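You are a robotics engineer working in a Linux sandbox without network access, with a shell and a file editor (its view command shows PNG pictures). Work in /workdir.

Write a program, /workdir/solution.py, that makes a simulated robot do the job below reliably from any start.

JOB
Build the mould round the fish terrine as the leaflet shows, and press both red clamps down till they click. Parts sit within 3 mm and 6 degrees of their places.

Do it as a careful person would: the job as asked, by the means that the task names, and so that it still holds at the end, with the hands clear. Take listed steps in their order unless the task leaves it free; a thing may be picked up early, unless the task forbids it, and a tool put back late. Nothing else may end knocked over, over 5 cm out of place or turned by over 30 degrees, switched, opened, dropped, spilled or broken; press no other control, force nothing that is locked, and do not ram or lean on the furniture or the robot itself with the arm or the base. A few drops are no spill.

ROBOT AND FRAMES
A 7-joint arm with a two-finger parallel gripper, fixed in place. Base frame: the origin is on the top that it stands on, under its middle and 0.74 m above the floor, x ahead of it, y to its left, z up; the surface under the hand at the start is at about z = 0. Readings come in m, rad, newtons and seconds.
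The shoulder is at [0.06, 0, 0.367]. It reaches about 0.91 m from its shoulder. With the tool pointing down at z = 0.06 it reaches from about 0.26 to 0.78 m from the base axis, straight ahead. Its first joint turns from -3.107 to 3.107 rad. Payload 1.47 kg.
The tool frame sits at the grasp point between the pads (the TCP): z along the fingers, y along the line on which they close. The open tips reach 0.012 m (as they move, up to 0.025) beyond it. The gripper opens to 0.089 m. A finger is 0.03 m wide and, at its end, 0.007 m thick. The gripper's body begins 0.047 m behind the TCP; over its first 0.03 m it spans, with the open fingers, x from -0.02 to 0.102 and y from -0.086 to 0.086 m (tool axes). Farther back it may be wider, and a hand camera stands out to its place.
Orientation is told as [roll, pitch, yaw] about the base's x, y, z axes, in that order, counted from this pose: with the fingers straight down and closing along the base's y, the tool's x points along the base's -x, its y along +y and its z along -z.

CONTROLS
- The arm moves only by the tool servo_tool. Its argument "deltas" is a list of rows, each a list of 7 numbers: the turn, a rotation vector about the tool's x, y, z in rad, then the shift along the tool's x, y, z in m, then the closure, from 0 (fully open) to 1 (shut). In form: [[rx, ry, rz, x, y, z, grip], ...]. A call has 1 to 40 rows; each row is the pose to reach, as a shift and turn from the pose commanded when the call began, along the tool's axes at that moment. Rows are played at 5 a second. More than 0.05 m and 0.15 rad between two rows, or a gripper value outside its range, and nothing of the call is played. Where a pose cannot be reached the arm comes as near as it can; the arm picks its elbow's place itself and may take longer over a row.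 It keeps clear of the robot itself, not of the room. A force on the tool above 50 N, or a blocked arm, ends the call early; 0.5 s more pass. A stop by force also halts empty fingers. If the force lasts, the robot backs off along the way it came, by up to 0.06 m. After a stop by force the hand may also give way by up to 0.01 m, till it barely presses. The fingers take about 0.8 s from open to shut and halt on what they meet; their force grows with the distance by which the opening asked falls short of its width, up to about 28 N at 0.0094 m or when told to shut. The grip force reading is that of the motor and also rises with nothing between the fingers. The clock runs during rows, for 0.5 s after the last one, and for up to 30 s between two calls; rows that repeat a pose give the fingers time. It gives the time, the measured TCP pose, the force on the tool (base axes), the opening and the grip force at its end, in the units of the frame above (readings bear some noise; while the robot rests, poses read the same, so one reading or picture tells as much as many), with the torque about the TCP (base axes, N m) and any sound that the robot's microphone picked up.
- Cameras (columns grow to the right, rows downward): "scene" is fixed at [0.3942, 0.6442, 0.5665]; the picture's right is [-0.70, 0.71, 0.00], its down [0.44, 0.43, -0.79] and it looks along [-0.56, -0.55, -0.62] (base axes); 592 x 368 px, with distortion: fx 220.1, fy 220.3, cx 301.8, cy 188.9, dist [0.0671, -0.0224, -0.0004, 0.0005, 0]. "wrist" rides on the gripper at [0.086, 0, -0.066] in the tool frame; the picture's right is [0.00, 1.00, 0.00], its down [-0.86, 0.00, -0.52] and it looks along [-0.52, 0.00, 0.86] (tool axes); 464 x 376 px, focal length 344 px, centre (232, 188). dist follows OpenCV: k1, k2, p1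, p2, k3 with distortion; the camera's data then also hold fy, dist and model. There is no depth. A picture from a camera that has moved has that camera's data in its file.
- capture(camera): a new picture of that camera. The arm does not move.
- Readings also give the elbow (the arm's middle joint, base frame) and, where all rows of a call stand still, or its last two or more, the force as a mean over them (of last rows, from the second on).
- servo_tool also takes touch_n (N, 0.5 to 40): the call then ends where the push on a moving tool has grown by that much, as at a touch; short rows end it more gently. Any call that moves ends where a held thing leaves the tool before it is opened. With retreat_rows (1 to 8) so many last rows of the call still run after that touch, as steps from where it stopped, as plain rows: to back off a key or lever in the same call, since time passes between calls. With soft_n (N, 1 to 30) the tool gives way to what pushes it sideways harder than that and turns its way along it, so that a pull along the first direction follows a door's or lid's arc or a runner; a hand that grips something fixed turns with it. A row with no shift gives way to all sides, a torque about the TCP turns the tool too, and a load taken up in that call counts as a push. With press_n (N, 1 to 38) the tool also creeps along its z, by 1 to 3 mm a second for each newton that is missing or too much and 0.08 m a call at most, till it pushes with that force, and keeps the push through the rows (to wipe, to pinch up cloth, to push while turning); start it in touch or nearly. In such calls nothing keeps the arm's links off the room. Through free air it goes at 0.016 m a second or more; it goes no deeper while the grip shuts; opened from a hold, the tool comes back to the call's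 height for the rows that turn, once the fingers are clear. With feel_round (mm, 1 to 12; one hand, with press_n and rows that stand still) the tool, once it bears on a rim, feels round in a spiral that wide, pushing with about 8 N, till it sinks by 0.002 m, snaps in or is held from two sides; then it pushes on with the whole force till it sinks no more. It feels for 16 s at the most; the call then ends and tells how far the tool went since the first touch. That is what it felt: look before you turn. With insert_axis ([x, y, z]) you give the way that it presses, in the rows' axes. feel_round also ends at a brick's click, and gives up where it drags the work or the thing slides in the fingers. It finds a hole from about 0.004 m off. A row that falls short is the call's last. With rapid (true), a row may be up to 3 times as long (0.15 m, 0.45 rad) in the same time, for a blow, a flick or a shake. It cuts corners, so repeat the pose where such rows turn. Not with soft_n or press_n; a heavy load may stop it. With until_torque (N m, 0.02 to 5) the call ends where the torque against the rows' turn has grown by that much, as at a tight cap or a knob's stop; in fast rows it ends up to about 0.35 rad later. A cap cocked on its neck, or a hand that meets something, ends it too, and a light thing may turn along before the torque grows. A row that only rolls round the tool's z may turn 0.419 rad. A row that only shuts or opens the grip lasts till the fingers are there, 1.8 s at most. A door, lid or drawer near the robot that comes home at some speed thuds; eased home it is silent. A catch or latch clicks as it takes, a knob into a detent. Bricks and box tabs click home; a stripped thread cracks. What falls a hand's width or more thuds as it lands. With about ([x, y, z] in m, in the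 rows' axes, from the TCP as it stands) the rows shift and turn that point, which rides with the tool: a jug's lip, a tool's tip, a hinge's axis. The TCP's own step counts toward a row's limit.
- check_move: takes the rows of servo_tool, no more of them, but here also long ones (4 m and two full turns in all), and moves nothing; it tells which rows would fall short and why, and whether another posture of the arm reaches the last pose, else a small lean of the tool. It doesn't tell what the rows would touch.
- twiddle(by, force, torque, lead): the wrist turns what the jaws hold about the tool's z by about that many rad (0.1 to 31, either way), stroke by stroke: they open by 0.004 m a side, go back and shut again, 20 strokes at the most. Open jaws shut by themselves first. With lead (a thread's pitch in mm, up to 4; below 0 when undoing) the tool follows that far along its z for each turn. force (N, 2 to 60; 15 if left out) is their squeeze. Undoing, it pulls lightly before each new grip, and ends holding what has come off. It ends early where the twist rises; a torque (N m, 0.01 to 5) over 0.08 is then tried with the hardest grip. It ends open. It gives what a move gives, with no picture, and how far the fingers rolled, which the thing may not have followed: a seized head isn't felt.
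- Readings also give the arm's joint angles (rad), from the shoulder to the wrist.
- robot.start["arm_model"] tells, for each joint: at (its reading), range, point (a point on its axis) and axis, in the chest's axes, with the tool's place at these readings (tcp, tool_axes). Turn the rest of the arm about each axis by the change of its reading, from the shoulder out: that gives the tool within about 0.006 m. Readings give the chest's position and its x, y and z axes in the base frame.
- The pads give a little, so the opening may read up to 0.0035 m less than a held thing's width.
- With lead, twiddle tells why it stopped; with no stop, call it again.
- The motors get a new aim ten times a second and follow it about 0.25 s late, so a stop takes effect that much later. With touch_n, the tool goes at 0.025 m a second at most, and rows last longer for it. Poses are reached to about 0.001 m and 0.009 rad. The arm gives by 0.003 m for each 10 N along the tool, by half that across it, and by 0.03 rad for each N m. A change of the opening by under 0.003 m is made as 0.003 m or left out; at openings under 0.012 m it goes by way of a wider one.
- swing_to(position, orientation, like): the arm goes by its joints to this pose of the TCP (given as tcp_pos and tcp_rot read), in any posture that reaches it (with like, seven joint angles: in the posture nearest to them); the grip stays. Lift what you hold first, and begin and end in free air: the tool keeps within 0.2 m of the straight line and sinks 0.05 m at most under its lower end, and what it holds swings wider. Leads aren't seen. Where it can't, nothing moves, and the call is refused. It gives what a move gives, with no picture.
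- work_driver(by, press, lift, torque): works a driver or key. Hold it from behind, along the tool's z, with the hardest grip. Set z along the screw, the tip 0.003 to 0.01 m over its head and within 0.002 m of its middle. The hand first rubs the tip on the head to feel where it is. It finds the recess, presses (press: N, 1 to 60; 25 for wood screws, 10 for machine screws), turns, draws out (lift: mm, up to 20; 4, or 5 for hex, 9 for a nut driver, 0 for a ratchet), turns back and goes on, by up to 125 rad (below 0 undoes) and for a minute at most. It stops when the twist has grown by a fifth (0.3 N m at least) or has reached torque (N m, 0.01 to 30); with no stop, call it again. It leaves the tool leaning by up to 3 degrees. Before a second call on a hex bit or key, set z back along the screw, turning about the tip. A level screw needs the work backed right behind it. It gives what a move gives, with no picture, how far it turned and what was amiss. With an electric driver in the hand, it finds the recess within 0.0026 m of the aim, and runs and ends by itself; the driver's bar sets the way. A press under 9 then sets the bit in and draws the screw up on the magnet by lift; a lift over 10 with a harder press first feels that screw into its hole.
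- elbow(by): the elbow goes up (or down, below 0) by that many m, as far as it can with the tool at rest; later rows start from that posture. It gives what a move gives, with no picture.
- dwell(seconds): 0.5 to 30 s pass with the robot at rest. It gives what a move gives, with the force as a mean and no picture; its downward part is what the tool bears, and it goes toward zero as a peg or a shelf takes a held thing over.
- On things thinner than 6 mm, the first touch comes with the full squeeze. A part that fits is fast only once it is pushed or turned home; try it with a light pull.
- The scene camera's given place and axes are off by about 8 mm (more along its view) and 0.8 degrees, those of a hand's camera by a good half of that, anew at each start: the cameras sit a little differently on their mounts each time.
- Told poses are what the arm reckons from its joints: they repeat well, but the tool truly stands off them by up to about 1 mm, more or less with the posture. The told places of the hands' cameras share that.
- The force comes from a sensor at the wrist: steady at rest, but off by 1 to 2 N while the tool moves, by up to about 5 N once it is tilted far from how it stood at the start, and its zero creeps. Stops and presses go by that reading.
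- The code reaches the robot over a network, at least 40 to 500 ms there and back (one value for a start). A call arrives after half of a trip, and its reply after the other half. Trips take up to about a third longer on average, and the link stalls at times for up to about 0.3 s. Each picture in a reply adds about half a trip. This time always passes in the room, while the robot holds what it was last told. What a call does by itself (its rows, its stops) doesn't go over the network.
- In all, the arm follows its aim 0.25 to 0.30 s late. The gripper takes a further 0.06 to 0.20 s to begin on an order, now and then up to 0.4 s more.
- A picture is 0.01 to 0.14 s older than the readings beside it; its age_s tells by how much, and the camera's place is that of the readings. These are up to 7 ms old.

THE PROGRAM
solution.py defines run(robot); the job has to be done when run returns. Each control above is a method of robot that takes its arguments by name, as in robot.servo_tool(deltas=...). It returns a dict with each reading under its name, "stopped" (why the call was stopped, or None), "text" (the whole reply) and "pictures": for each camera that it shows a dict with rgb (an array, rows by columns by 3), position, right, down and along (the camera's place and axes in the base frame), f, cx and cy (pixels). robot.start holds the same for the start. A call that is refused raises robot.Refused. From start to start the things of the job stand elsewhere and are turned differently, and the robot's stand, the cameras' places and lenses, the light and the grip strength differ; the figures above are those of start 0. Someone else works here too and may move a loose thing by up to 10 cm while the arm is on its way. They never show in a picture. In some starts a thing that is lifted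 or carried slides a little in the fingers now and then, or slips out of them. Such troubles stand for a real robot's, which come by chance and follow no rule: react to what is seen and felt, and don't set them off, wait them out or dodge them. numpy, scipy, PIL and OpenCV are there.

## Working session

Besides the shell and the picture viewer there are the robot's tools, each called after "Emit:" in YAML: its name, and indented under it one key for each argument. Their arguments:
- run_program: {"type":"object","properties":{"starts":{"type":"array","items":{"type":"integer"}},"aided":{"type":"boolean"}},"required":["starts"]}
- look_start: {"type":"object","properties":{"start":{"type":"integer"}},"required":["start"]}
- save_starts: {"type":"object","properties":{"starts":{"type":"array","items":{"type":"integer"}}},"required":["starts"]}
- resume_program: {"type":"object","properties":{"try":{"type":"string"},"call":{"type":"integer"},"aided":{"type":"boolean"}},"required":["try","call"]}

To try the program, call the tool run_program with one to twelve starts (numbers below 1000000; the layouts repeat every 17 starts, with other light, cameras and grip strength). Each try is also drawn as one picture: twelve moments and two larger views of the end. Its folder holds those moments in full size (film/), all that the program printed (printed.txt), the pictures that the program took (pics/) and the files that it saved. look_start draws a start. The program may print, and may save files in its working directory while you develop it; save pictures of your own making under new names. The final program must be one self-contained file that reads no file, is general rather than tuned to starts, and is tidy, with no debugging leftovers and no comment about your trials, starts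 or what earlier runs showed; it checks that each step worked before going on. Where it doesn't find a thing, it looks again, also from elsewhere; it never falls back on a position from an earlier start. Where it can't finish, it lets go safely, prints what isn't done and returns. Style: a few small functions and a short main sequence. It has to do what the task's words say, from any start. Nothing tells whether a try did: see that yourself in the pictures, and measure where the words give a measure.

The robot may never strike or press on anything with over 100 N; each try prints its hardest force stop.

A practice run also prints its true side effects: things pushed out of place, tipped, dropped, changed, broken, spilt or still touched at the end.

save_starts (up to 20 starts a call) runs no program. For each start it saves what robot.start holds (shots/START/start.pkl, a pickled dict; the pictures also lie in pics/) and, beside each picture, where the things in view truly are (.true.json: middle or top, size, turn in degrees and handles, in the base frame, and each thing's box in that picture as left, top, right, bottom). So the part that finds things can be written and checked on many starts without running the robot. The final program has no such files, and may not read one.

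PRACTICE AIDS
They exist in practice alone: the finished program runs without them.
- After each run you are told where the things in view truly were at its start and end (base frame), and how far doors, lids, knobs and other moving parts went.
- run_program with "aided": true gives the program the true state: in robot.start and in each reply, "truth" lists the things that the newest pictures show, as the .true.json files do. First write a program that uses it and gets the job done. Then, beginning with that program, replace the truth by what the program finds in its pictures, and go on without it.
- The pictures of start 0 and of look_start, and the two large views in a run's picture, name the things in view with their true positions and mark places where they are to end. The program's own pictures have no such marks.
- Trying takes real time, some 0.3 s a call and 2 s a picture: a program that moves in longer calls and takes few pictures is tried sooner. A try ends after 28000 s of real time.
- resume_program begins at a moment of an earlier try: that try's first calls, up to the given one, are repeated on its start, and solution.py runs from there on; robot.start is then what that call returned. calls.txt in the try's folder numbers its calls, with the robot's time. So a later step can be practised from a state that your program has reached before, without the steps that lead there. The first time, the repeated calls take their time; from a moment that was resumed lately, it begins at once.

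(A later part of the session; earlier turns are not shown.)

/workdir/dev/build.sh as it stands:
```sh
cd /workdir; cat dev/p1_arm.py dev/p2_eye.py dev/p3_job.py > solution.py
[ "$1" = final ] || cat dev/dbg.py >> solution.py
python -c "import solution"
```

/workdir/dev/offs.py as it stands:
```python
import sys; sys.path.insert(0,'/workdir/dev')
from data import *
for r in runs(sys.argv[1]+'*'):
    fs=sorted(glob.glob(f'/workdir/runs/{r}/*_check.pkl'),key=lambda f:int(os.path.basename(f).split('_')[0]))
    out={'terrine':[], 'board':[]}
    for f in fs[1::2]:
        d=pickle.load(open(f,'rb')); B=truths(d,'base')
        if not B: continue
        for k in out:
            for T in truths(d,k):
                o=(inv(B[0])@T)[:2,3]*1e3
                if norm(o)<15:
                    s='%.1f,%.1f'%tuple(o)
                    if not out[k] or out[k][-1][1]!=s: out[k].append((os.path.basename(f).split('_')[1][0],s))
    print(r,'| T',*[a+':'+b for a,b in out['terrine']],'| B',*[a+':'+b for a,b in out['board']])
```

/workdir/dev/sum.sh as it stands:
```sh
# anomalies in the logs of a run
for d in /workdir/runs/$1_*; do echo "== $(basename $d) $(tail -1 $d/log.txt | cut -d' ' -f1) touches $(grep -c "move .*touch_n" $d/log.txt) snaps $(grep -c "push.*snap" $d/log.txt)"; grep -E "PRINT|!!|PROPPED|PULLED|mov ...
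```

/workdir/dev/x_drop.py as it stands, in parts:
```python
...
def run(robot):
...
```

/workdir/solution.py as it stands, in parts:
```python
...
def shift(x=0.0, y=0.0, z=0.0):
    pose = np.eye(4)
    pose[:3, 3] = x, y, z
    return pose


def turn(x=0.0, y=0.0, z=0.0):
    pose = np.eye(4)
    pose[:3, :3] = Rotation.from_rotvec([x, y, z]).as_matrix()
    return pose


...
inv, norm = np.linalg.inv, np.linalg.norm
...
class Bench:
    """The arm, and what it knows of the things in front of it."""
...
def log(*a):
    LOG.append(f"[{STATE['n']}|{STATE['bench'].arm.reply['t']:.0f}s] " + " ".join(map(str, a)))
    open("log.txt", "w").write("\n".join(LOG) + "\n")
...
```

Emit:
run_program:
  starts: [19,22,25,27,28,29,30,31,32,33]
  aided: true

```text
start 19: the program ran to its end; ended at 716 s after 411 calls; force stops 0; side effects: none; picture: runs/036_start19/film.png
truly, at the start (base frame, m): mould base middle [0.433, -0.172, 0.016], turned 174.0 degrees; long side plate middle [0.69, -0.293, 0.037], turned -180.0 degrees; end plate middle [0.748, -0.221, 0.037], turned -180.0 degrees; long side plate middle [0.69, -0.365, 0.037], turned -180.0 degrees; end plate middle [0.632, -0.221, 0.037], turned -180.0 degrees; fish terrine middle [0.156, -0.221, 0.029], turned -179.0 degrees; pressing board middle [0.157, -0.297, 0.022], turned -179.0 degrees; bridge clamp middle [0.158, -0.358, 0.051], turned -89.0 degrees; bridge clamp middle [0.159, -0.41, 0.051], turned -89.0 degrees; terrine tray middle [0.157, -0.309, 0.009], turned -179.0 degrees; terrine mould leaflet middle [0.477, -0.568, 0.133], turned 179.0 degrees
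truly, at the end (base frame, m): mould base middle [0.433, -0.172, 0.016], turned 174.0 degrees; long side plate middle [0.429, -0.203, 0.049], turned 174.0 degrees; end plate middle [0.349, -0.163, 0.049], turned -96.0 degrees; long side plate middle [0.436, -0.141, 0.049], turned 174.0 degrees; end plate middle [0.517, -0.181, 0.049], turned -96.0 degrees; pressing board middle [0.433, -0.171, 0.094], turned 174.0 degrees; bridge clamp middle [0.483, -0.177, 0.063], turned -6.0 degrees; bridge clamp middle [0.383, -0.167, 0.063], turned -6.0 degrees; terrine tray middle [0.157, -0.309, 0.009], turned -179.0 degrees; plate drainer middle [0.69, -0.291, 0.01], turned -180.0 degrees

start 22: the program ran to its end; ended at 909 s after 468 calls; force stops 0; side effects: none; picture: runs/036_start22/film.png
truly, at the start (base frame, m): mould base middle [0.334, 0.003, 0.016], turned -29.0 degrees; long side plate middle [0.562, 0.117, 0.037], turned -135.0 degrees; end plate middle [0.551, 0.209, 0.037], turned -135.0 degrees; long side plate middle [0.613, 0.066, 0.037], turned -135.0 degrees; end plate middle [0.47, 0.126, 0.037], turned -135.0 degrees; fish terrine middle [0.145, -0.175, 0.029], turned -136.0 degrees; pressing board middle [0.198, -0.23, 0.022], turned -136.0 degrees; bridge clamp middle [0.241, -0.274, 0.051], turned -46.0 degrees; bridge clamp middle [0.278, -0.311, 0.051], turned -46.0 degrees; plate drainer middle [0.562, 0.117, 0.01], turned -135.0 degrees; napkin middle [0.743, 0.376, 0.016], its own corners [[0.779, 0.357, 0.001], [0.776, 0.282, 0.015], [0.613, 0.262, 0.001], [0.749, 0.518, 0.001]], 37% lying open
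truly, at the end (base frame, m): mould base middle [0.334, 0.003, 0.016], turned -29.0 degrees; long side plate middle [0.35, 0.03, 0.049], turned 151.0 degrees; end plate middle [0.408, -0.037, 0.049], turned -119.0 degrees; long side plate middle [0.319, -0.024, 0.049], turned 151.0 degrees; end plate middle [0.261, 0.044, 0.049], turned -119.0 degrees; fish terrine middle [0.335, 0.002, 0.051], turned -29.0 degrees; pressing board middle [0.335, 0.003, 0.094], turned -29.0 degrees; bridge clamp middle [0.378, -0.021, 0.063], turned 151.0 degrees; bridge clamp middle [0.291, 0.028, 0.063], turned -29.0 degrees; terrine mould leaflet middle [0.521, -0.282, 0.133], turned -135.0 degrees; plate drainer middle [0.562, 0.117, 0.01], turned -135.0 degrees; terrine tray middle [0.21, -0.246, 0.009], turned -136.0 degrees
the end plate slipped out; trying again
the clamp slipped out; trying again

start 25: the program ran to its end; ended at 623 s after 313 calls; force stops 0; side effects: none; picture: runs/036_start25/film.png
truly, at the start (base frame, m): mould base middle [0.491, 0.042, 0.016], turned -132.0 degrees; long side plate middle [0.657, 0.241, 0.037], turned -137.0 degrees; end plate middle [0.65, 0.333, 0.037], turned -137.0 degrees; long side plate middle [0.706, 0.188, 0.037], turned -137.0 degrees; end plate middle [0.565, 0.254, 0.037], turned -137.0 degrees; fish terrine middle [0.23, -0.088, 0.029], turned -135.0 degrees; pressing board middle [0.284, -0.142, 0.022], turned -135.0 degrees; bridge clamp middle [0.327, -0.186, 0.051], turned -45.0 degrees; bridge clamp middle [0.364, -0.222, 0.051], turned -45.0 degrees; terrine mould leaflet middle [0.672, -0.133, 0.133], turned -136.0 degrees; terrine tray middle [0.292, -0.151, 0.009], turned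 -135.0 degrees
truly, at the end (base frame, m): mould base middle [0.491, 0.042, 0.016], turned -132.0 degrees; long side plate middle [0.514, 0.021, 0.049], turned -132.0 degrees; end plate middle [0.435, -0.021, 0.049], turned 139.0 degrees; long side plate middle [0.468, 0.062, 0.049], turned -132.0 degrees; end plate middle [0.548, 0.104, 0.049], turned 138.0 degrees; fish terrine middle [0.491, 0.042, 0.051], turned -132.0 degrees; pressing board middle [0.491, 0.041, 0.094], turned -132.0 degrees; bridge clamp middle [0.458, 0.004, 0.063], turned 48.0 degrees; bridge clamp middle [0.524, 0.079, 0.063], turned 48.0 degrees; terrine mould leaflet middle [0.672, -0.133, 0.133], turned -136.0 degrees; terrine tray middle [0.292, -0.15, 0.009], turned -135.0 degrees; plate drainer middle [0.657, 0.241, 0.01], turned -137.0 degrees

start 27: the program ran to its end; ended at 623 s after 314 calls; force stops 0; side effects: none; picture: runs/036_start27/film.png
truly, at the start (base frame, m): mould base middle [0.447, 0.158, 0.016], turned -43.0 degrees; long side plate middle [0.696, 0.254, 0.037], turned -130.0 degrees; end plate middle [0.678, 0.345, 0.037], turned -130.0 degrees; long side plate middle [0.751, 0.207, 0.037], turned -130.0 degrees; end plate middle [0.603, 0.256, 0.037], turned -130.0 degrees; fish terrine middle [0.259, -0.057, 0.029], turned -133.0 degrees; pressing board middle [0.314, -0.109, 0.022], turned -133.0 degrees; bridge clamp middle [0.359, -0.151, 0.051], turned -43.0 degrees; bridge clamp middle [0.397, -0.187, 0.051], turned -43.0 degrees; terrine tray middle [0.323, -0.117, 0.009], turned -133.0 degrees; terrine mould leaflet middle [0.687, -0.109, 0.133], turned -135.0 degrees; plate drainer middle [0.696, 0.254, 0.01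], turned -130.0 degrees
truly, at the end (base frame, m): mould base middle [0.447, 0.158, 0.016], turned -43.0 degrees; long side plate middle [0.469, 0.181, 0.049], turned -44.0 degrees; end plate middle [0.509, 0.1, 0.049], turned -133.0 degrees; long side plate middle [0.426, 0.135, 0.049], turned -43.0 degrees; end plate middle [0.387, 0.216, 0.049], turned -133.0 degrees; fish terrine middle [0.447, 0.158, 0.051], turned -43.0 degrees; pressing board middle [0.448, 0.159, 0.094], turned -44.0 degrees; bridge clamp middle [0.484, 0.124, 0.063], turned -43.0 degrees; bridge clamp middle [0.411, 0.193, 0.063], turned -43.0 degrees; terrine mould leaflet middle [0.687, -0.109, 0.133], turned -135.0 degrees; plate drainer middle [0.696, 0.254, 0.01], turned -130.0 degrees; terrine tray middle [0.321, -0.115, 0.009], turned -133.0 degrees

start 28: the program ran to its end; ended at 558 s after 312 calls; force stops 0; side effects: none; picture: runs/036_start28/film.png
truly, at the start (base frame, m): mould base middle [0.47, -0.311, 0.016], turned 98.0 degrees; long side plate middle [0.694, -0.342, 0.037], turned 179.0 degrees; end plate middle [0.752, -0.271, 0.037], turned 179.0 degrees; long side plate middle [0.693, -0.414, 0.037], turned 179.0 degrees; end plate middle [0.638, -0.269, 0.037], turned 179.0 degrees; fish terrine middle [0.139, -0.224, 0.029], turned -176.0 degrees; pressing board middle [0.144, -0.3, 0.022], turned -176.0 degrees; bridge clamp middle [0.148, -0.362, 0.051], turned -86.0 degrees; bridge clamp middle [0.152, -0.414, 0.051], turned -86.0 degrees; terrine mould leaflet middle [0.517, -0.577, 0.133], turned 180.0 degrees; terrine tray middle [0.145, -0.312, 0.009], turned -176.0 degrees; plate drainer middle [0.694, -0.342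, 0.01], turned 179.0 degrees
truly, at the end (base frame, m): mould base middle [0.47, -0.311, 0.016], turned 98.0 degrees; long side plate middle [0.5, -0.306, 0.049], turned 98.0 degrees; end plate middle [0.482, -0.394, 0.049], turned -172.0 degrees; long side plate middle [0.439, -0.315, 0.049], turned -82.0 degrees; end plate middle [0.458, -0.227, 0.049], turned -172.0 degrees; fish terrine middle [0.47, -0.31, 0.051], turned -82.0 degrees; pressing board middle [0.469, -0.31, 0.094], turned -82.0 degrees; bridge clamp middle [0.477, -0.36, 0.063], turned -82.0 degrees; bridge clamp middle [0.463, -0.261, 0.063], turned -82.0 degrees; terrine mould leaflet middle [0.517, -0.577, 0.133], turned 180.0 degrees; plate drainer middle [0.694, -0.341, 0.01], turned 179.0 degrees; terrine tray middle [0.144, -0.308, 0.009], turned -176.0 degrees

start 29: the program ran to its end; ended at 642 s after 313 calls; force stops 0; side effects: none; picture: runs/036_start29/film.png
truly, at the start (base frame, m): mould base middle [0.367, -0.309, 0.016], turned 95.0 degrees; long side plate middle [0.667, -0.292, 0.037], turned -174.0 degrees; end plate middle [0.718, -0.215, 0.037], turned -174.0 degrees; long side plate middle [0.674, -0.364, 0.037], turned -174.0 degrees; end plate middle [0.602, -0.226, 0.037], turned -174.0 degrees; fish terrine middle [0.15, -0.225, 0.029], turned 180.0 degrees; pressing board middle [0.15, -0.301, 0.022], turned 180.0 degrees; bridge clamp middle [0.15, -0.363, 0.051], turned -90.0 degrees; bridge clamp middle [0.15, -0.415, 0.051], turned -90.0 degrees; terrine tray middle [0.15, -0.313, 0.009], turned 180.0 degrees; terrine mould leaflet middle [0.536, -0.583, 0.133], turned 179.0 degrees
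truly, at the end (base frame, m): mould base middle [0.367, -0.309, 0.016], turned 95.0 degrees; long side plate middle [0.398, -0.307, 0.049], turned 94.0 degrees; end plate middle [0.373, -0.393, 0.049], turned -175.0 degrees; long side plate middle [0.336, -0.312, 0.049], turned 94.0 degrees; end plate middle [0.36, -0.225, 0.049], turned -175.0 degrees; fish terrine middle [0.366, -0.309, 0.051], turned -85.0 degrees; pressing board middle [0.367, -0.309, 0.094], turned -86.0 degrees; bridge clamp middle [0.363, -0.259, 0.063], turned -85.0 degrees; bridge clamp middle [0.371, -0.359, 0.063], turned -85.0 degrees; terrine mould leaflet middle [0.536, -0.583, 0.133], turned 179.0 degrees; terrine tray middle [0.15, -0.313, 0.009], turned 180.0 degrees; plate drainer middle [0.667, -0.292, 0.01], turned -175.0 degrees

start 30: the program ran to its end; ended at 662 s after 345 calls; force stops 0; side effects: none; picture: runs/036_start30/film.png
truly, at the start (base frame, m): mould base middle [0.374, 0.042, 0.016], turned 127.0 degrees; long side plate middle [0.592, 0.162, 0.037], turned -136.0 degrees; end plate middle [0.583, 0.254, 0.037], turned -136.0 degrees; long side plate middle [0.642, 0.111, 0.037], turned -136.0 degrees; end plate middle [0.5, 0.173, 0.037], turned -136.0 degrees; fish terrine middle [0.17, -0.142, 0.029], turned -139.0 degrees; pressing board middle [0.22, -0.199, 0.022], turned -139.0 degrees; bridge clamp middle [0.26, -0.246, 0.051], turned -49.0 degrees; bridge clamp middle [0.295, -0.285, 0.051], turned -49.0 degrees; plate drainer middle [0.592, 0.162, 0.01], turned -136.0 degrees
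truly, at the end (base frame, m): mould base middle [0.374, 0.042, 0.016], turned 127.0 degrees; long side plate middle [0.399, 0.061, 0.049], turned -53.0 degrees; end plate middle [0.424, -0.025, 0.049], turned -143.0 degrees; long side plate middle [0.349, 0.023, 0.049], turned -53.0 degrees; end plate middle [0.324, 0.109, 0.049], turned -143.0 degrees; fish terrine middle [0.374, 0.041, 0.051], turned -53.0 degrees; pressing board middle [0.375, 0.042, 0.094], turned -53.0 degrees; bridge clamp middle [0.344, 0.082, 0.063], turned -53.0 degrees; bridge clamp middle [0.404, 0.002, 0.063], turned -53.0 degrees; terrine mould leaflet middle [0.593, -0.239, 0.133], turned -135.0 degrees; plate drainer middle [0.592, 0.162, 0.01], turned -136.0 degrees; terrine tray middle [0.253, -0.239, 0.009], turned -140.0 degrees

start 31: the program ran to its end; ended at 639 s after 313 calls; force stops 0; side effects: none; picture: runs/036_start31/film.png
truly, at the start (base frame, m): mould base middle [0.512, 0.058, 0.016], turned 159.0 degrees; long side plate middle [0.707, 0.261, 0.037], turned -129.0 degrees; end plate middle [0.688, 0.351, 0.037], turned -129.0 degrees; long side plate middle [0.763, 0.215, 0.037], turned -129.0 degrees; end plate middle [0.615, 0.261, 0.037], turned -129.0 degrees; fish terrine middle [0.265, -0.053, 0.029], turned -135.0 degrees; pressing board middle [0.319, -0.107, 0.022], turned -135.0 degrees; bridge clamp middle [0.362, -0.15, 0.051], turned -45.0 degrees; bridge clamp middle [0.399, -0.187, 0.051], turned -45.0 degrees; terrine tray middle [0.327, -0.115, 0.009], turned -135.0 degrees; terrine mould leaflet middle [0.687, -0.121, 0.133], turned -134.0 degrees
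truly, at the end (base frame, m): mould base middle [0.512, 0.058, 0.016], turned 159.0 degrees; long side plate middle [0.523, 0.087, 0.049], turned 159.0 degrees; end plate middle [0.591, 0.029, 0.049], turned -110.0 degrees; long side plate middle [0.502, 0.029, 0.049], turned 159.0 degrees; end plate middle [0.434, 0.088, 0.049], turned -110.0 degrees; fish terrine middle [0.513, 0.057, 0.051], turned 160.0 degrees; pressing board middle [0.513, 0.058, 0.094], turned -21.0 degrees; bridge clamp middle [0.559, 0.041, 0.063], turned -21.0 degrees; bridge clamp middle [0.466, 0.076, 0.063], turned -21.0 degrees; terrine mould leaflet middle [0.687, -0.121, 0.133], turned -134.0 degrees; plate drainer middle [0.707, 0.261, 0.01], turned -129.0 degrees; terrine tray middle [0.327, -0.115, 0.009], turned -135.0 degrees

start 32: the program ran to its end; ended at 617 s after 312 calls; force stops 0; side effects: none; picture: runs/036_start32/film.png
truly, at the start (base frame, m): mould base middle [0.287, -0.016, 0.016], turned 126.0 degrees; long side plate middle [0.535, 0.087, 0.037], turned -136.0 degrees; end plate middle [0.528, 0.179, 0.037], turned -136.0 degrees; long side plate middle [0.585, 0.035, 0.037], turned -136.0 degrees; end plate middle [0.444, 0.098, 0.037], turned -136.0 degrees; fish terrine middle [0.13, -0.187, 0.029], turned -135.0 degrees; pressing board middle [0.184, -0.241, 0.022], turned -135.0 degrees; bridge clamp middle [0.227, -0.284, 0.051], turned -45.0 degrees; bridge clamp middle [0.264, -0.321, 0.051], turned -45.0 degrees; terrine mould leaflet middle [0.551, -0.251, 0.133], turned -134.0 degrees; terrine tray middle [0.192, -0.249, 0.009], turned -135.0 degrees; plate drainer middle [0.535, 0.087, 0.01], turned -136.0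 degrees
truly, at the end (base frame, m): mould base middle [0.287, -0.016, 0.016], turned 126.0 degrees; long side plate middle [0.312, 0.002, 0.049], turned 127.0 degrees; end plate middle [0.337, -0.084, 0.049], turned -144.0 degrees; long side plate middle [0.262, -0.035, 0.049], turned 127.0 degrees; end plate middle [0.237, 0.051, 0.049], turned -144.0 degrees; fish terrine middle [0.287, -0.016, 0.051], turned -54.0 degrees; pressing board middle [0.287, -0.015, 0.094], turned -54.0 degrees; bridge clamp middle [0.316, -0.056, 0.063], turned -54.0 degrees; bridge clamp middle [0.257, 0.024, 0.063], turned -54.0 degrees; terrine mould leaflet middle [0.551, -0.251, 0.133], turned -134.0 degrees; plate drainer middle [0.536, 0.087, 0.01], turned -136.0 degrees; terrine tray middle [0.192, -0.249, 0.009], turned -135.0 degrees

start 33: the program ran to its end; ended at 630 s after 346 calls; force stops 0; side effects: none; picture: runs/036_start33/film.png
truly, at the start (base frame, m): mould base middle [0.277, 0.414, 0.016], turned -17.0 degrees; long side plate middle [0.329, 0.671, 0.037], turned -97.0 degrees; end plate middle [0.265, 0.737, 0.037], turned -97.0 degrees; long side plate middle [0.4, 0.661, 0.037], turned -97.0 degrees; end plate middle [0.25, 0.622, 0.037], turned -97.0 degrees; fish terrine middle [0.225, 0.15, 0.029], turned -90.0 degrees; pressing board middle [0.301, 0.15, 0.022], turned -90.0 degrees; bridge clamp middle [0.363, 0.15, 0.051], turned 0.0 degrees; bridge clamp middle [0.414, 0.15, 0.051], turned 0.0 degrees
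truly, at the end (base frame, m): mould base middle [0.277, 0.414, 0.016], turned -17.0 degrees; long side plate middle [0.286, 0.444, 0.049], turned -17.0 degrees; end plate middle [0.357, 0.391, 0.049], turned -107.0 degrees; long side plate middle [0.268, 0.385, 0.049], turned -17.0 degrees; end plate middle [0.197, 0.438, 0.049], turned -106.0 degrees; fish terrine middle [0.277, 0.415, 0.051], turned -16.0 degrees; pressing board middle [0.278, 0.414, 0.094], turned 163.0 degrees; bridge clamp middle [0.325, 0.4, 0.063], turned -17.0 degrees; bridge clamp middle [0.229, 0.428, 0.063], turned -17.0 degrees; terrine mould leaflet middle [0.574, 0.374, 0.133], turned -90.0 degrees; terrine tray middle [0.313, 0.15, 0.009], turned -90.0 degrees; plate drainer middle [0.329, 0.671, 0.01], turned -97.0 degrees
```

```bash
cd /workdir; sh dev/sum.sh 036 140 | grep -v -E "move False"; OMP_NUM_THREADS=1 python dev/offs.py 036; grep -h "SEATED clamp" runs/036*/log.txt | cut -c1-140; cat dev/x_drop.py
```

```text
== 036_start19 [108|714s] touches 25 snaps 2
[42|180s] !! NOT SEATED terrine [0.0013 0.0017 0.     0.     0.     0.0027] err [-1.   1.5  0. ] 0.1 tilt 0.0/0
[56|283s] !! NOT SEATED long plate [-0.      0.0017  0.0139  0.0889  0.0003  0.0028] err [-0.1  1.  -0.3] 0.1 tilt 5.1/5
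== 036_start22 [130|905s] touches 31 snaps 2
[29|143s] PULLED [ 0.0063 -0.0064]
[60|410s] PRINT the end plate slipped out; trying again
[83|584s] PRINT the clamp slipped out; trying again
[111|763s] PROPPED clamp
== 036_start25 [79|620s] touches 18 snaps 2
== 036_start27 [79|621s] touches 18 snaps 2
== 036_start28 [79|556s] touches 18 snaps 2
== 036_start29 [79|639s] touches 18 snaps 2
== 036_start30 [85|658s] touches 19 snaps 2
[29|148s] PULLED [ 0.0289 -0.0332]
== 036_start31 [79|636s] touches 18 snaps 2
== 036_start32 [79|613s] touches 18 snaps 1
== 036_start33 [86|628s] touches 20 snaps 2
[30|152s] !! NOT SEATED terrine [ 0.0019 -0.0002  0.      0.      0.      0.0018] err [0.1 0.4 0. ] -0.6 tilt 0.0/0
036_start19 | T t:-1.9,-1.2 t:-0.0,-0.0 l:-0.2,2.0 l:-0.1,1.0 | B b:0.1,-1.0
036_start22 | T t:1.4,-0.4 | B b:0.9,0.5
036_start25 | T t:0.0,0.0 | B b:0.7,0.7
036_start27 | T t:-0.0,0.0 | B b:0.0,1.4
036_start28 | T t:1.0,-0.1 | B b:1.1,0.9
036_start29 | T t:0.1,1.0 | B b:0.0,0.0
036_start30 | T t:-0.8,0.6 | B b:-0.6,-0.8
036_start31 | T t:-1.3,0.6 | B b:-1.3,0.6 c:-0.9,-0.4
036_start32 | T t:0.0,-0.0 | B b:0.8,-0.6
036_start33 | T t:-2.2,0.4 t:-0.3,1.0 | B b:1.0,0.3
[101|627s] SEATED clamp [-0.0002 -0.0003 -0.      0.      0.     -0.0047] err [0.5 0.1 0.5] -0.2 tilt 0.0/0
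[108|685s] SEATED clamp [ 0.0001 -0.0002 -0.      0.      0.      0.0054] err [0.2 0.9 0.5] 0.1 tilt 0.0/0
[96|666s] SEATED clamp [0.0001 0.0001 0.     0.     0.     0.0022] err [-0.1 -0.3  0.5] 0.0 tilt 0.0/0
[130|869s] SEATED clamp [ 0.0003 -0.0005  0.      0.      0.     -0.0031] err [0.3 0.3 0.5] -0.3 tilt 0.0/0
[72|523s] SEATED clamp [-0.0003  0.0001 -0.      0.      0.     -0.0013] err [0.5 0.3 0.5] 0.3 tilt 0.0/0
[79|587s] SEATED clamp [ 0.0001 -0.0003 -0.      0.      0.      0.0067] err [-0.1  0.5  0.5] 0.7 tilt 0.0/0
[72|529s] SEATED clamp [-0.0002  0.0001 -0.      0.      0.      0.0025] err [-0.1 -0.8  0.5] -0.3 tilt 0.0/0
[79|588s] SEATED clamp [ 0.0006 -0.0001  0.      0.      0.     -0.002 ] err [ 0.6 -0.6  0.5] -0.5 tilt 0.0/0
[72|472s] SEATED clamp [-0.0002 -0.0002  0.      0.      0.      0.002 ] err [ 0.9 -0.   0.5] 0.1 tilt 0.0/0
[79|526s] SEATED clamp [ 0.0001  0.0001  0.      0.      0.     -0.0061] err [ 0.4 -0.2  0.5] -0.3 tilt 0.0/0
[72|545s] SEATED clamp [ 0.0001 -0.0004 -0.      0.      0.     -0.001 ] err [-0.4 -0.5  0.5] 0.4 tilt 0.0/0
[79|605s] SEATED clamp [ 0.0003 -0.0001 -0.      0.      0.     -0.0049] err [-0.4 -0.4  0.5] 0.2 tilt 0.0/0
[78|569s] SEATED clamp [ 0.0004 -0.0003 -0.      0.      0.     -0.0017] err [0.8 0.1 0.5] 0.0 tilt 0.0/0
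[85|629s] SEATED clamp [ 0.0006  0.0003 -0.      0.      0.     -0.0029] err [ 0.6 -0.4  0.5] -0.0 tilt 0.0/0
[72|540s] SEATED clamp [-0.      0.0003  0.      0.      0.      0.0096] err [-0.2  0.1  0.5] 0.1 tilt 0.0/0
[79|602s] SEATED clamp [-0.0002 -0.0001  0.      0.      0.      0.0057] err [ 0.7 -0.4  0.5] -0.1 tilt 0.0/0
[72|516s] SEATED clamp [-0.0005  0.0004  0.      0.      0.     -0.0017] err [-0.3  0.4  0.5] 0.2 tilt 0.0/0
[79|575s] SEATED clamp [ 0.0001  0.0005  0.      0.      0.     -0.0017] err [ 0.4 -0.3  0.5] 0.4 tilt 0.0/0
[79|543s] SEATED clamp [ 0.     -0.0005  0.      0.      0.     -0.0019] err [-0.1  1.1  0.5] 0.2 tilt 0.0/0
[86|598s] SEATED clamp [-0.      0.0001  0.      0.      0.     -0.0049] err [0.2 0.4 0.5] 0.1 tilt 0.0/0

# ---- practice: let go of parts on their way
import random
DROP = dict(kinds=KINDS, done={}, rng=None)
_put0 = Bench.put
def drop_put(self, part, seat, grasp):
    if DROP["rng"] is None: DROP["rng"] = random.Random(int(1e5 * abs(self.mount[0, 3])) + SEED)
    key = part.shape.name
    if key in DROP["done"] or DROP["rng"].random() > DROP["kinds"].get(part.shape.name, 0):
        return _put0(self, part, seat, grasp)
    DROP["done"][key] = 1
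    arm = self.arm
    six = offset(arm.aim, at_height(self.base @ seat, CARRY) @ grasp)
    count = int(np.clip(5 * max(norm(six[:3]) / 0.1, norm(six[3:]) / 0.4) + 1, 1, 38))
    k0 = max(1, int(count * DROP["rng"].uniform(0.0, FAR)))
    rows = []
    for k in range(1, min(count, k0 + 1) + 1):
        if k == k0: arm.opening = part.grip.width + 0.02
        rows.append(arm.row(arm.aim @ nudge(six * k / count)))
    arm.note(self.robot.servo_tool(deltas=rows)); arm.aim = arm.pose; self.taken_at = None
    log("!! DROPPED", part.shape.name, round(k0 / count, 2), arm.pose[:3, 3])
    raise Mishap("dropped")
Bench.put = drop_put
def run(robot):
    bench = Bench(robot)
    bench.survey()
    for part, seat in [(part, seat) for part in PARTS for seat in part.seats]:
        try:
            bench.arm.heard = ""
            bench.install(part, seat)
            if part.shape is CLAMP:
                bench.press(seat)
        except (Trouble, robot.Refused) as trouble:
            log("!! FAILED", part.shape.name, trouble)
            bench.put_back()
            break
    bench.rise()
```

```bash
cd /workdir; tail -12 runs/036_start32/log.txt | cut -c1-170;  grep -v -E "    fit|  base" runs/036_start19/log.txt | awk -F'[][|]' '$2>=48 && $2<=66' | cut -c1-200
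```

```text
[79|575s]     fit clamp 2 0.67 [ 0.3165 -0.056   0.018 ] 0.635 0.0
[79|575s]     fit clamp 2 0.74 [ 0.3164 -0.0562  0.0167] 0.635 0.002
[79|575s]     fit clamp 2 0.75 [ 0.3164 -0.0562  0.0167] 0.635 0.002
[79|575s]     fit mould base 2 0.72 [ 0.287  -0.0162  0.    ] 2.207 0.0
[79|575s]   base err [-0.1  0.2  0. ] 0.5 tilt 0.0/0
[79|575s] SEATED clamp [ 0.0001  0.0005  0.      0.      0.     -0.0017] err [ 0.4 -0.3  0.5] 0.4 tilt 0.0/0
[79|581s]   shut 0.0 [0.1, 0.2, 0.3]
[79|592s]   move False {'touch_n': 3} [0.0004 0.0002 0.0025] 0.0 row 2: the force on the tool changed by snap
[79|594s]   push 18 0.1094 None
[79|600s]   shut 0.0 [-0.1, 0.1, 0.4]
[79|610s]   move False {'touch_n': 3} [-0.001   0.0003  0.0036] 0.0 row 2: the force on the tool changed by None
[79|613s]   push 18 0.1093 snap
[49|228s] SEATED terrine [-0.      0.0004  0.      0.      0.      0.0064] err [-0.4  1.4  0. ] 0.3 tilt 0.0/0
[49|232s]   ways [1.5 1.5 2. ] 1.1
[52|251s] approach long plate err [-0.4  1.   0. ] 0.1 tilt 0.0/0 standing [0.    0.    0.046] tool z [ 0.15  0.   -0.99] [-0.6  1.   0.   1.1  0.1  0.9 -0.6]
[52|254s]   move True {'touch_n': 4} [-0.0001 -0.0001 -0.    ] 0.03  None
[52|256s]   shut 0.004 [-0.1, -0.5, 0.1]
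[52|261s] picked 0.004 [0.0, -0.1, -1.4]
[53|264s]   in hand [-0. -0.  0.  0.  0. -0.] err [-1.3 -0.6 -0.2] 0.2 tilt 0.3/0
[54|267s]   in hand [-0. -0.  0. -0.  0.  0.] err [-0.4  0.1 -0. ] 0.0 tilt 0.3/0
[54|271s]   move True {'touch_n': 3.0} [ 0.      0.0005 -0.0004] 0.004  None
[54|275s] put
[56|283s] !! NOT SEATED long plate [-0.      0.0017  0.0139  0.0889  0.0003  0.0028] err [-0.1  1.  -0.3] 0.1 tilt 5.1/5
[56|288s]   ways [0.7 0.8 0.9] 1.3
[59|305s] approach long plate err [ 0.6 -2.3 -0.8] 0.1 tilt 0.7/5 standing [0.    0.    0.046] tool z [ 0.   -0.01 -1.  ] [-0.4  0.1  0.1  2.5 -0.   0.5 -0.3]
[59|308s]   move True {'touch_n': 4} [ 0.0003 -0.      0.0001] 0.0296  None
[59|310s]   shut 0.004 [0.1, 0.3, 0.0]
[59|314s] picked 0.004 [0.0, 0.2, -1.5]
[60|315s]   in hand [-0.  0.  0. -0. -0.  0.] err [ 0.1 -0.4 -0. ] -0.2 tilt 0.1/0
[61|318s]   in hand [ 0. -0.  0. -0. -0.  0.] err [ 0.4  0.1 -0.3] -0.2 tilt 0.1/0
[61|322s]   move True {'touch_n': 3.0} [-0.0001 -0.0002  0.    ] 0.004  None
[61|325s] put
[63|333s] SEATED long plate [ 0.0001 -0.0007  0.      0.      0.      0.001 ] err [0.2 0.5 0. ] 0.0 tilt 0.0/0
[63|338s]   ways [1.3 1.4 2.3] 1.4
[66|356s] approach long plate err [-0.2  1.2  0. ] 0.1 tilt 0.0/0 standing [0.    0.    0.046] tool z [ 0.15  0.   -0.99] [-0.5  0.9  0.   1.4  0.1  0.8 -0.5]
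[66|360s]   move True {'touch_n': 4} [-0.0001  0.0003  0.0001] 0.0304  None
[66|362s]   shut 0.004 [-0.3, -1.0, 0.2]
[66|366s] picked 0.004 [-0.1, 0.2, -1.3]
```

```bash
cd /workdir; python - <<'E'
s=open('dev/x_drop.py').read(); s=s[:s.index('def run(robot)')]; open('dev/x_drop.py','w').write(s)
E
cat > dev/x_move.py <<'E'

# ---- practice: wrong beliefs, as if a thing had been moved
import random
MOVE = dict(rng=None, done=set())
def jolt(self, pose, key, chance):
    if MOVE["rng"] is None: MOVE["rng"] = random.Random(int(1e5 * abs(self.mount[0, 3])))
    r = MOVE["rng"]
    if key in MOVE["done"] or r.random() > chance: return pose
    MOVE["done"].add(key)
    for _ in range(50):
        a, d = r.uniform(0, 6.28), r.uniform(0.02, 0.1)
        new = shift(d * np.cos(a), d * np.sin(a)) @ pose @ turn(z=r.uniform(-0.3, 0.3))
        if 0.33 < norm(new[:2, 3]) < 0.75 or norm(new[:2, 3]) > norm(pose[:2, 3]) < 0.4: break
    log("!! JOLT", key, round(d, 3)); return new
_put1, _approach1 = Bench.put, Bench.approach
def put1(self, part, seat, grasp):
    self.base = jolt(self, self.base, "base at " + part.shape.name, 0.35)
    return _put1(self, part, seat, grasp)
def approach1(self, part, guess, seat):
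    return _approach1(self, part, jolt(self, guess, part.shape.name, 0.3), seat)
Bench.put, Bench.approach = put1, approach1
E
sh dev/build.sh; cat dev/x_move.py >> solution.py; python -c "import solution"
```

```text
(no output)
```

Emit:
run_program:
  starts: [1,7,8,10,12,16]
  aided: true

```text
start 1: the program ran to its end; ended at 874 s after 470 calls; force stops 0; side effects: none; picture: runs/037_start1/film.png
truly, at the start (base frame, m): mould base middle [0.396, -0.205, 0.016], turned -94.0 degrees; long side plate middle [0.654, -0.333, 0.037], turned 174.0 degrees; end plate middle [0.72, -0.268, 0.037], turned 174.0 degrees; long side plate middle [0.646, -0.404, 0.037], turned 174.0 degrees; end plate middle [0.604, -0.255, 0.037], turned 174.0 degrees; fish terrine middle [0.15, -0.225, 0.029], turned 180.0 degrees; pressing board middle [0.15, -0.301, 0.022], turned 180.0 degrees; bridge clamp middle [0.15, -0.363, 0.051], turned -90.0 degrees; bridge clamp middle [0.15, -0.415, 0.051], turned -90.0 degrees; terrine tray middle [0.15, -0.313, 0.009], turned 180.0 degrees; terrine mould leaflet middle [0.413, -0.584, 0.133], turned 179.0 degrees
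truly, at the end (base frame, m): mould base middle [0.396, -0.205, 0.016], turned -94.0 degrees; long side plate middle [0.427, -0.207, 0.049], turned 86.0 degrees; end plate middle [0.39, -0.288, 0.049], turned 176.0 degrees; long side plate middle [0.365, -0.202, 0.049], turned -94.0 degrees; end plate middle [0.403, -0.121, 0.049], turned 176.0 degrees; fish terrine middle [0.396, -0.203, 0.051], turned -94.0 degrees; pressing board middle [0.397, -0.205, 0.094], turned -94.0 degrees; bridge clamp middle [0.392, -0.255, 0.063], turned -94.0 degrees; bridge clamp middle [0.4, -0.155, 0.063], turned -94.0 degrees; terrine tray middle [0.15, -0.313, 0.009], turned 180.0 degrees; terrine mould leaflet middle [0.413, -0.584, 0.133], turned 179.0 degrees; plate drainer middle [0.654, -0.333, 0.01], turned 174.0 degrees
the fingers missed the pressing board; trying again

start 7: the program ran to its end; ended at 1897 s after 1162 calls; force stops 0; side effects: none; picture: runs/037_start7/film.png
truly, at the start (base frame, m): mould base middle [0.307, -0.319, 0.016], turned -82.0 degrees; long side plate middle [0.564, -0.294, 0.037], turned 176.0 degrees; end plate middle [0.627, -0.226, 0.037], turned 176.0 degrees; long side plate middle [0.559, -0.365, 0.037], turned 176.0 degrees; end plate middle [0.512, -0.217, 0.037], turned 176.0 degrees; fish terrine middle [0.05, -0.225, 0.029], turned 180.0 degrees; pressing board middle [0.05, -0.301, 0.022], turned 180.0 degrees; bridge clamp middle [0.05, -0.363, 0.051], turned -90.0 degrees; bridge clamp middle [0.05, -0.415, 0.051], turned -90.0 degrees; plate drainer middle [0.564, -0.294, 0.01], turned 176.0 degrees
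truly, at the end (base frame, m): mould base middle [0.307, -0.319, 0.016], turned -82.0 degrees; long side plate middle [0.338, -0.314, 0.049], turned 98.0 degrees; end plate middle [0.319, -0.402, 0.049], turned -172.0 degrees; long side plate middle [0.276, -0.323, 0.049], turned 98.0 degrees; end plate middle [0.295, -0.236, 0.049], turned -172.0 degrees; fish terrine middle [0.306, -0.319, 0.051], turned -82.0 degrees; pressing board middle [0.206, -0.292, 0.024], turned -82.0 degrees; bridge clamp middle [0.046, -0.361, 0.051], turned -89.0 degrees; bridge clamp middle [0.047, -0.413, 0.051], turned -89.0 degrees; terrine tray middle [0.045, -0.313, 0.009], turned -179.0 degrees; terrine mould leaflet middle [0.296, -0.574, 0.133], turned 179.0 degrees
the pressing board did not go in; trying again
the pressing board did not go in; trying again
the pressing board did not go in; trying again
the pressing board did not go in; trying again
the pressing board did not go in; trying again
the pressing board did not go in; trying again
the pressing board did not go in; trying again
the pressing board did not go in; trying again
the pressing board did not go in; trying again
the fingers missed the pressing board; trying again
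the pressing board did not go in; trying again
the pressing board did not go in; trying again
the pressing board did not go in; trying again
Stopped: the pressing board does not come to sit in its place. Not done: install pressing board, install clamp, install clamp, fasten clamp, fasten clamp

start 8: the program ran to its end; ended at 813 s after 505 calls; force stops 0; side effects: none; picture: runs/037_start8/film.png
truly, at the start (base frame, m): mould base middle [0.491, 0.042, 0.016], turned -132.0 degrees; long side plate middle [0.657, 0.241, 0.037], turned -137.0 degrees; end plate middle [0.65, 0.333, 0.037], turned -137.0 degrees; long side plate middle [0.706, 0.188, 0.037], turned -137.0 degrees; end plate middle [0.565, 0.254, 0.037], turned -137.0 degrees; fish terrine middle [0.23, -0.088, 0.029], turned -135.0 degrees; pressing board middle [0.284, -0.142, 0.022], turned -135.0 degrees; bridge clamp middle [0.327, -0.186, 0.051], turned -45.0 degrees; bridge clamp middle [0.364, -0.222, 0.051], turned -45.0 degrees; terrine tray middle [0.292, -0.151, 0.009], turned -135.0 degrees; terrine mould leaflet middle [0.672, -0.133, 0.133], turned -136.0 degrees
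truly, at the end (base frame, m): mould base middle [0.491, 0.042, 0.016], turned -132.0 degrees; long side plate middle [0.657, 0.241, 0.037], turned -137.0 degrees; end plate middle [0.65, 0.333, 0.037], turned -137.0 degrees; long side plate middle [0.706, 0.188, 0.037], turned -137.0 degrees; end plate middle [0.565, 0.254, 0.037], turned -137.0 degrees; fish terrine middle [0.42, -0.038, 0.05], turned -133.0 degrees; pressing board middle [0.284, -0.142, 0.022], turned -135.0 degrees; bridge clamp middle [0.326, -0.184, 0.051], turned -45.0 degrees; bridge clamp middle [0.363, -0.221, 0.051], turned -45.0 degrees; terrine mould leaflet middle [0.672, -0.133, 0.133], turned -136.0 degrees; terrine tray middle [0.292, -0.151, 0.009], turned -135.0 degrees; plate drainer middle [0.657, 0.241, 0.01], turned -137.0 degrees
Stopped: the terrine does not come to sit in its place. Not done: install terrine, install long plate, install long plate, install end plate, install end plate, install pressing board, install clamp, install clamp, fasten clamp, fasten clamp

start 10: the program ran to its end; ended at 1310 s after 708 calls; force stops 0; side effects: none; picture: runs/037_start10/film.png
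truly, at the start (base frame, m): mould base middle [0.447, 0.158, 0.016], turned -43.0 degrees; long side plate middle [0.696, 0.254, 0.037], turned -130.0 degrees; end plate middle [0.678, 0.345, 0.037], turned -130.0 degrees; long side plate middle [0.751, 0.207, 0.037], turned -130.0 degrees; end plate middle [0.603, 0.256, 0.037], turned -130.0 degrees; fish terrine middle [0.259, -0.057, 0.029], turned -133.0 degrees; pressing board middle [0.314, -0.109, 0.022], turned -133.0 degrees; bridge clamp middle [0.359, -0.151, 0.051], turned -43.0 degrees; bridge clamp middle [0.397, -0.187, 0.051], turned -43.0 degrees
truly, at the end (base frame, m): mould base middle [0.447, 0.158, 0.016], turned -43.0 degrees; long side plate middle [0.469, 0.181, 0.049], turned -44.0 degrees; end plate middle [0.573, 0.207, 0.045], turned -125.0 degrees; long side plate middle [0.426, 0.136, 0.049], turned -43.0 degrees; end plate middle [0.387, 0.216, 0.049], turned -133.0 degrees; fish terrine middle [0.447, 0.158, 0.051], turned -44.0 degrees; pressing board middle [0.314, -0.109, 0.022], turned -133.0 degrees; bridge clamp middle [0.359, -0.151, 0.051], turned -43.0 degrees; bridge clamp middle [0.397, -0.187, 0.051], turned -43.0 degrees; plate drainer middle [0.695, 0.254, 0.01], turned -130.0 degrees; terrine mould leaflet middle [0.687, -0.109, 0.133], turned -135.0 degrees
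the terrine slipped out; trying again
the long plate slipped out; trying again
the fingers missed the end plate; trying again
the fingers missed the end plate; trying again
the fingers missed the end plate; trying again
the fingers missed the end plate; trying again
the fingers missed the end plate; trying again
the fingers missed the end plate; trying again
the fingers missed the end plate; trying again
the fingers missed the end plate; trying again
the fingers missed the end plate; trying again
the fingers missed the end plate; trying again
the fingers missed the end plate; trying again
the fingers missed the end plate; trying again
the fingers missed the end plate; trying again
Stopped: the end plate does not come to sit in its place. Not done: install end plate, install pressing board, install clamp, install clamp, fasten clamp, fasten clamp

start 12: the program ran to its end; ended at 1747 s after 937 calls; force stops 0; side effects: none; picture: runs/037_start12/film.png
truly, at the start (base frame, m): mould base middle [0.367, -0.309, 0.016], turned 95.0 degrees; long side plate middle [0.667, -0.292, 0.037], turned -174.0 degrees; end plate middle [0.718, -0.215, 0.037], turned -174.0 degrees; long side plate middle [0.674, -0.364, 0.037], turned -174.0 degrees; end plate middle [0.602, -0.226, 0.037], turned -174.0 degrees; fish terrine middle [0.15, -0.225, 0.029], turned 180.0 degrees; pressing board middle [0.15, -0.301, 0.022], turned 180.0 degrees; bridge clamp middle [0.15, -0.363, 0.051], turned -90.0 degrees; bridge clamp middle [0.15, -0.415, 0.051], turned -90.0 degrees; terrine tray middle [0.15, -0.313, 0.009], turned 180.0 degrees
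truly, at the end (base frame, m): mould base middle [0.367, -0.309, 0.016], turned 95.0 degrees; long side plate middle [0.398, -0.307, 0.049], turned 95.0 degrees; end plate middle [0.734, -0.243, 0.016], turned 177.0 degrees; long side plate middle [0.339, -0.312, 0.049], turned 95.0 degrees; end plate middle [0.092, -0.253, 0.037], turned -180.0 degrees; fish terrine middle [0.37, -0.309, 0.051], turned -85.0 degrees; pressing board middle [0.15, -0.301, 0.022], turned 180.0 degrees; bridge clamp middle [0.15, -0.361, 0.051], turned -90.0 degrees; bridge clamp middle [0.15, -0.413, 0.051], turned -90.0 degrees; terrine tray middle [0.15, -0.313, 0.009], turned 180.0 degrees
the fingers met something at the end plate; trying again
the end plate did not go in; trying again
the end plate did not go in; trying again
the end plate did not go in; trying again
the end plate did not go in; trying again
the end plate did not go in; trying again
the fingers met something at the end plate; trying again
the fingers met something at the end plate; trying again
the fingers met something at the end plate; trying again
the fingers met something at the end plate; trying again
Stopped: the end plate is not to be seen. Not done: install end plate, install end plate, install pressing board, install clamp, install clamp, fasten clamp, fasten clamp

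start 16: the program ran to its end; ended at 633 s after 378 calls; force stops 0; side effects: none; picture: runs/037_start16/film.png
truly, at the start (base frame, m): mould base middle [0.277, 0.414, 0.016], turned -17.0 degrees; long side plate middle [0.329, 0.671, 0.037], turned -97.0 degrees; end plate middle [0.265, 0.737, 0.037], turned -97.0 degrees; long side plate middle [0.401, 0.661, 0.037], turned -97.0 degrees; end plate middle [0.25, 0.622, 0.037], turned -97.0 degrees; fish terrine middle [0.225, 0.15, 0.029], turned -90.0 degrees; pressing board middle [0.301, 0.15, 0.022], turned -90.0 degrees; bridge clamp middle [0.363, 0.15, 0.051], turned 0.0 degrees; bridge clamp middle [0.415, 0.15, 0.051], turned 0.0 degrees; terrine tray middle [0.313, 0.15, 0.009], turned -90.0 degrees; terrine mould leaflet middle [0.574, 0.374, 0.133], turned -90.0 degrees
truly, at the end (base frame, m): mould base middle [0.277, 0.414, 0.016], turned -17.0 degrees; long side plate middle [0.329, 0.671, 0.037], turned -97.0 degrees; end plate middle [0.265, 0.737, 0.037], turned -97.0 degrees; long side plate middle [0.401, 0.661, 0.037], turned -97.0 degrees; end plate middle [0.25, 0.622, 0.037], turned -97.0 degrees; fish terrine middle [0.267, 0.309, 0.033], turned -6.0 degrees; pressing board middle [0.301, 0.149, 0.022], turned -90.0 degrees; bridge clamp middle [0.361, 0.149, 0.051], turned 0.0 degrees; bridge clamp middle [0.413, 0.149, 0.051], turned 0.0 degrees; plate drainer middle [0.329, 0.671, 0.01], turned -97.0 degrees; terrine mould leaflet middle [0.574, 0.374, 0.133], turned -90.0 degrees
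the fingers missed the terrine; trying again
the terrine slipped out; trying again
the terrine slipped out; trying again
the fingers missed the terrine; trying again
the terrine slipped out; trying again
Stopped: the terrine is out of reach. Not done: install terrine, install long plate, install long plate, install end plate, install end plate, install pressing board, install clamp, install clamp, fasten clamp, fasten clamp
```

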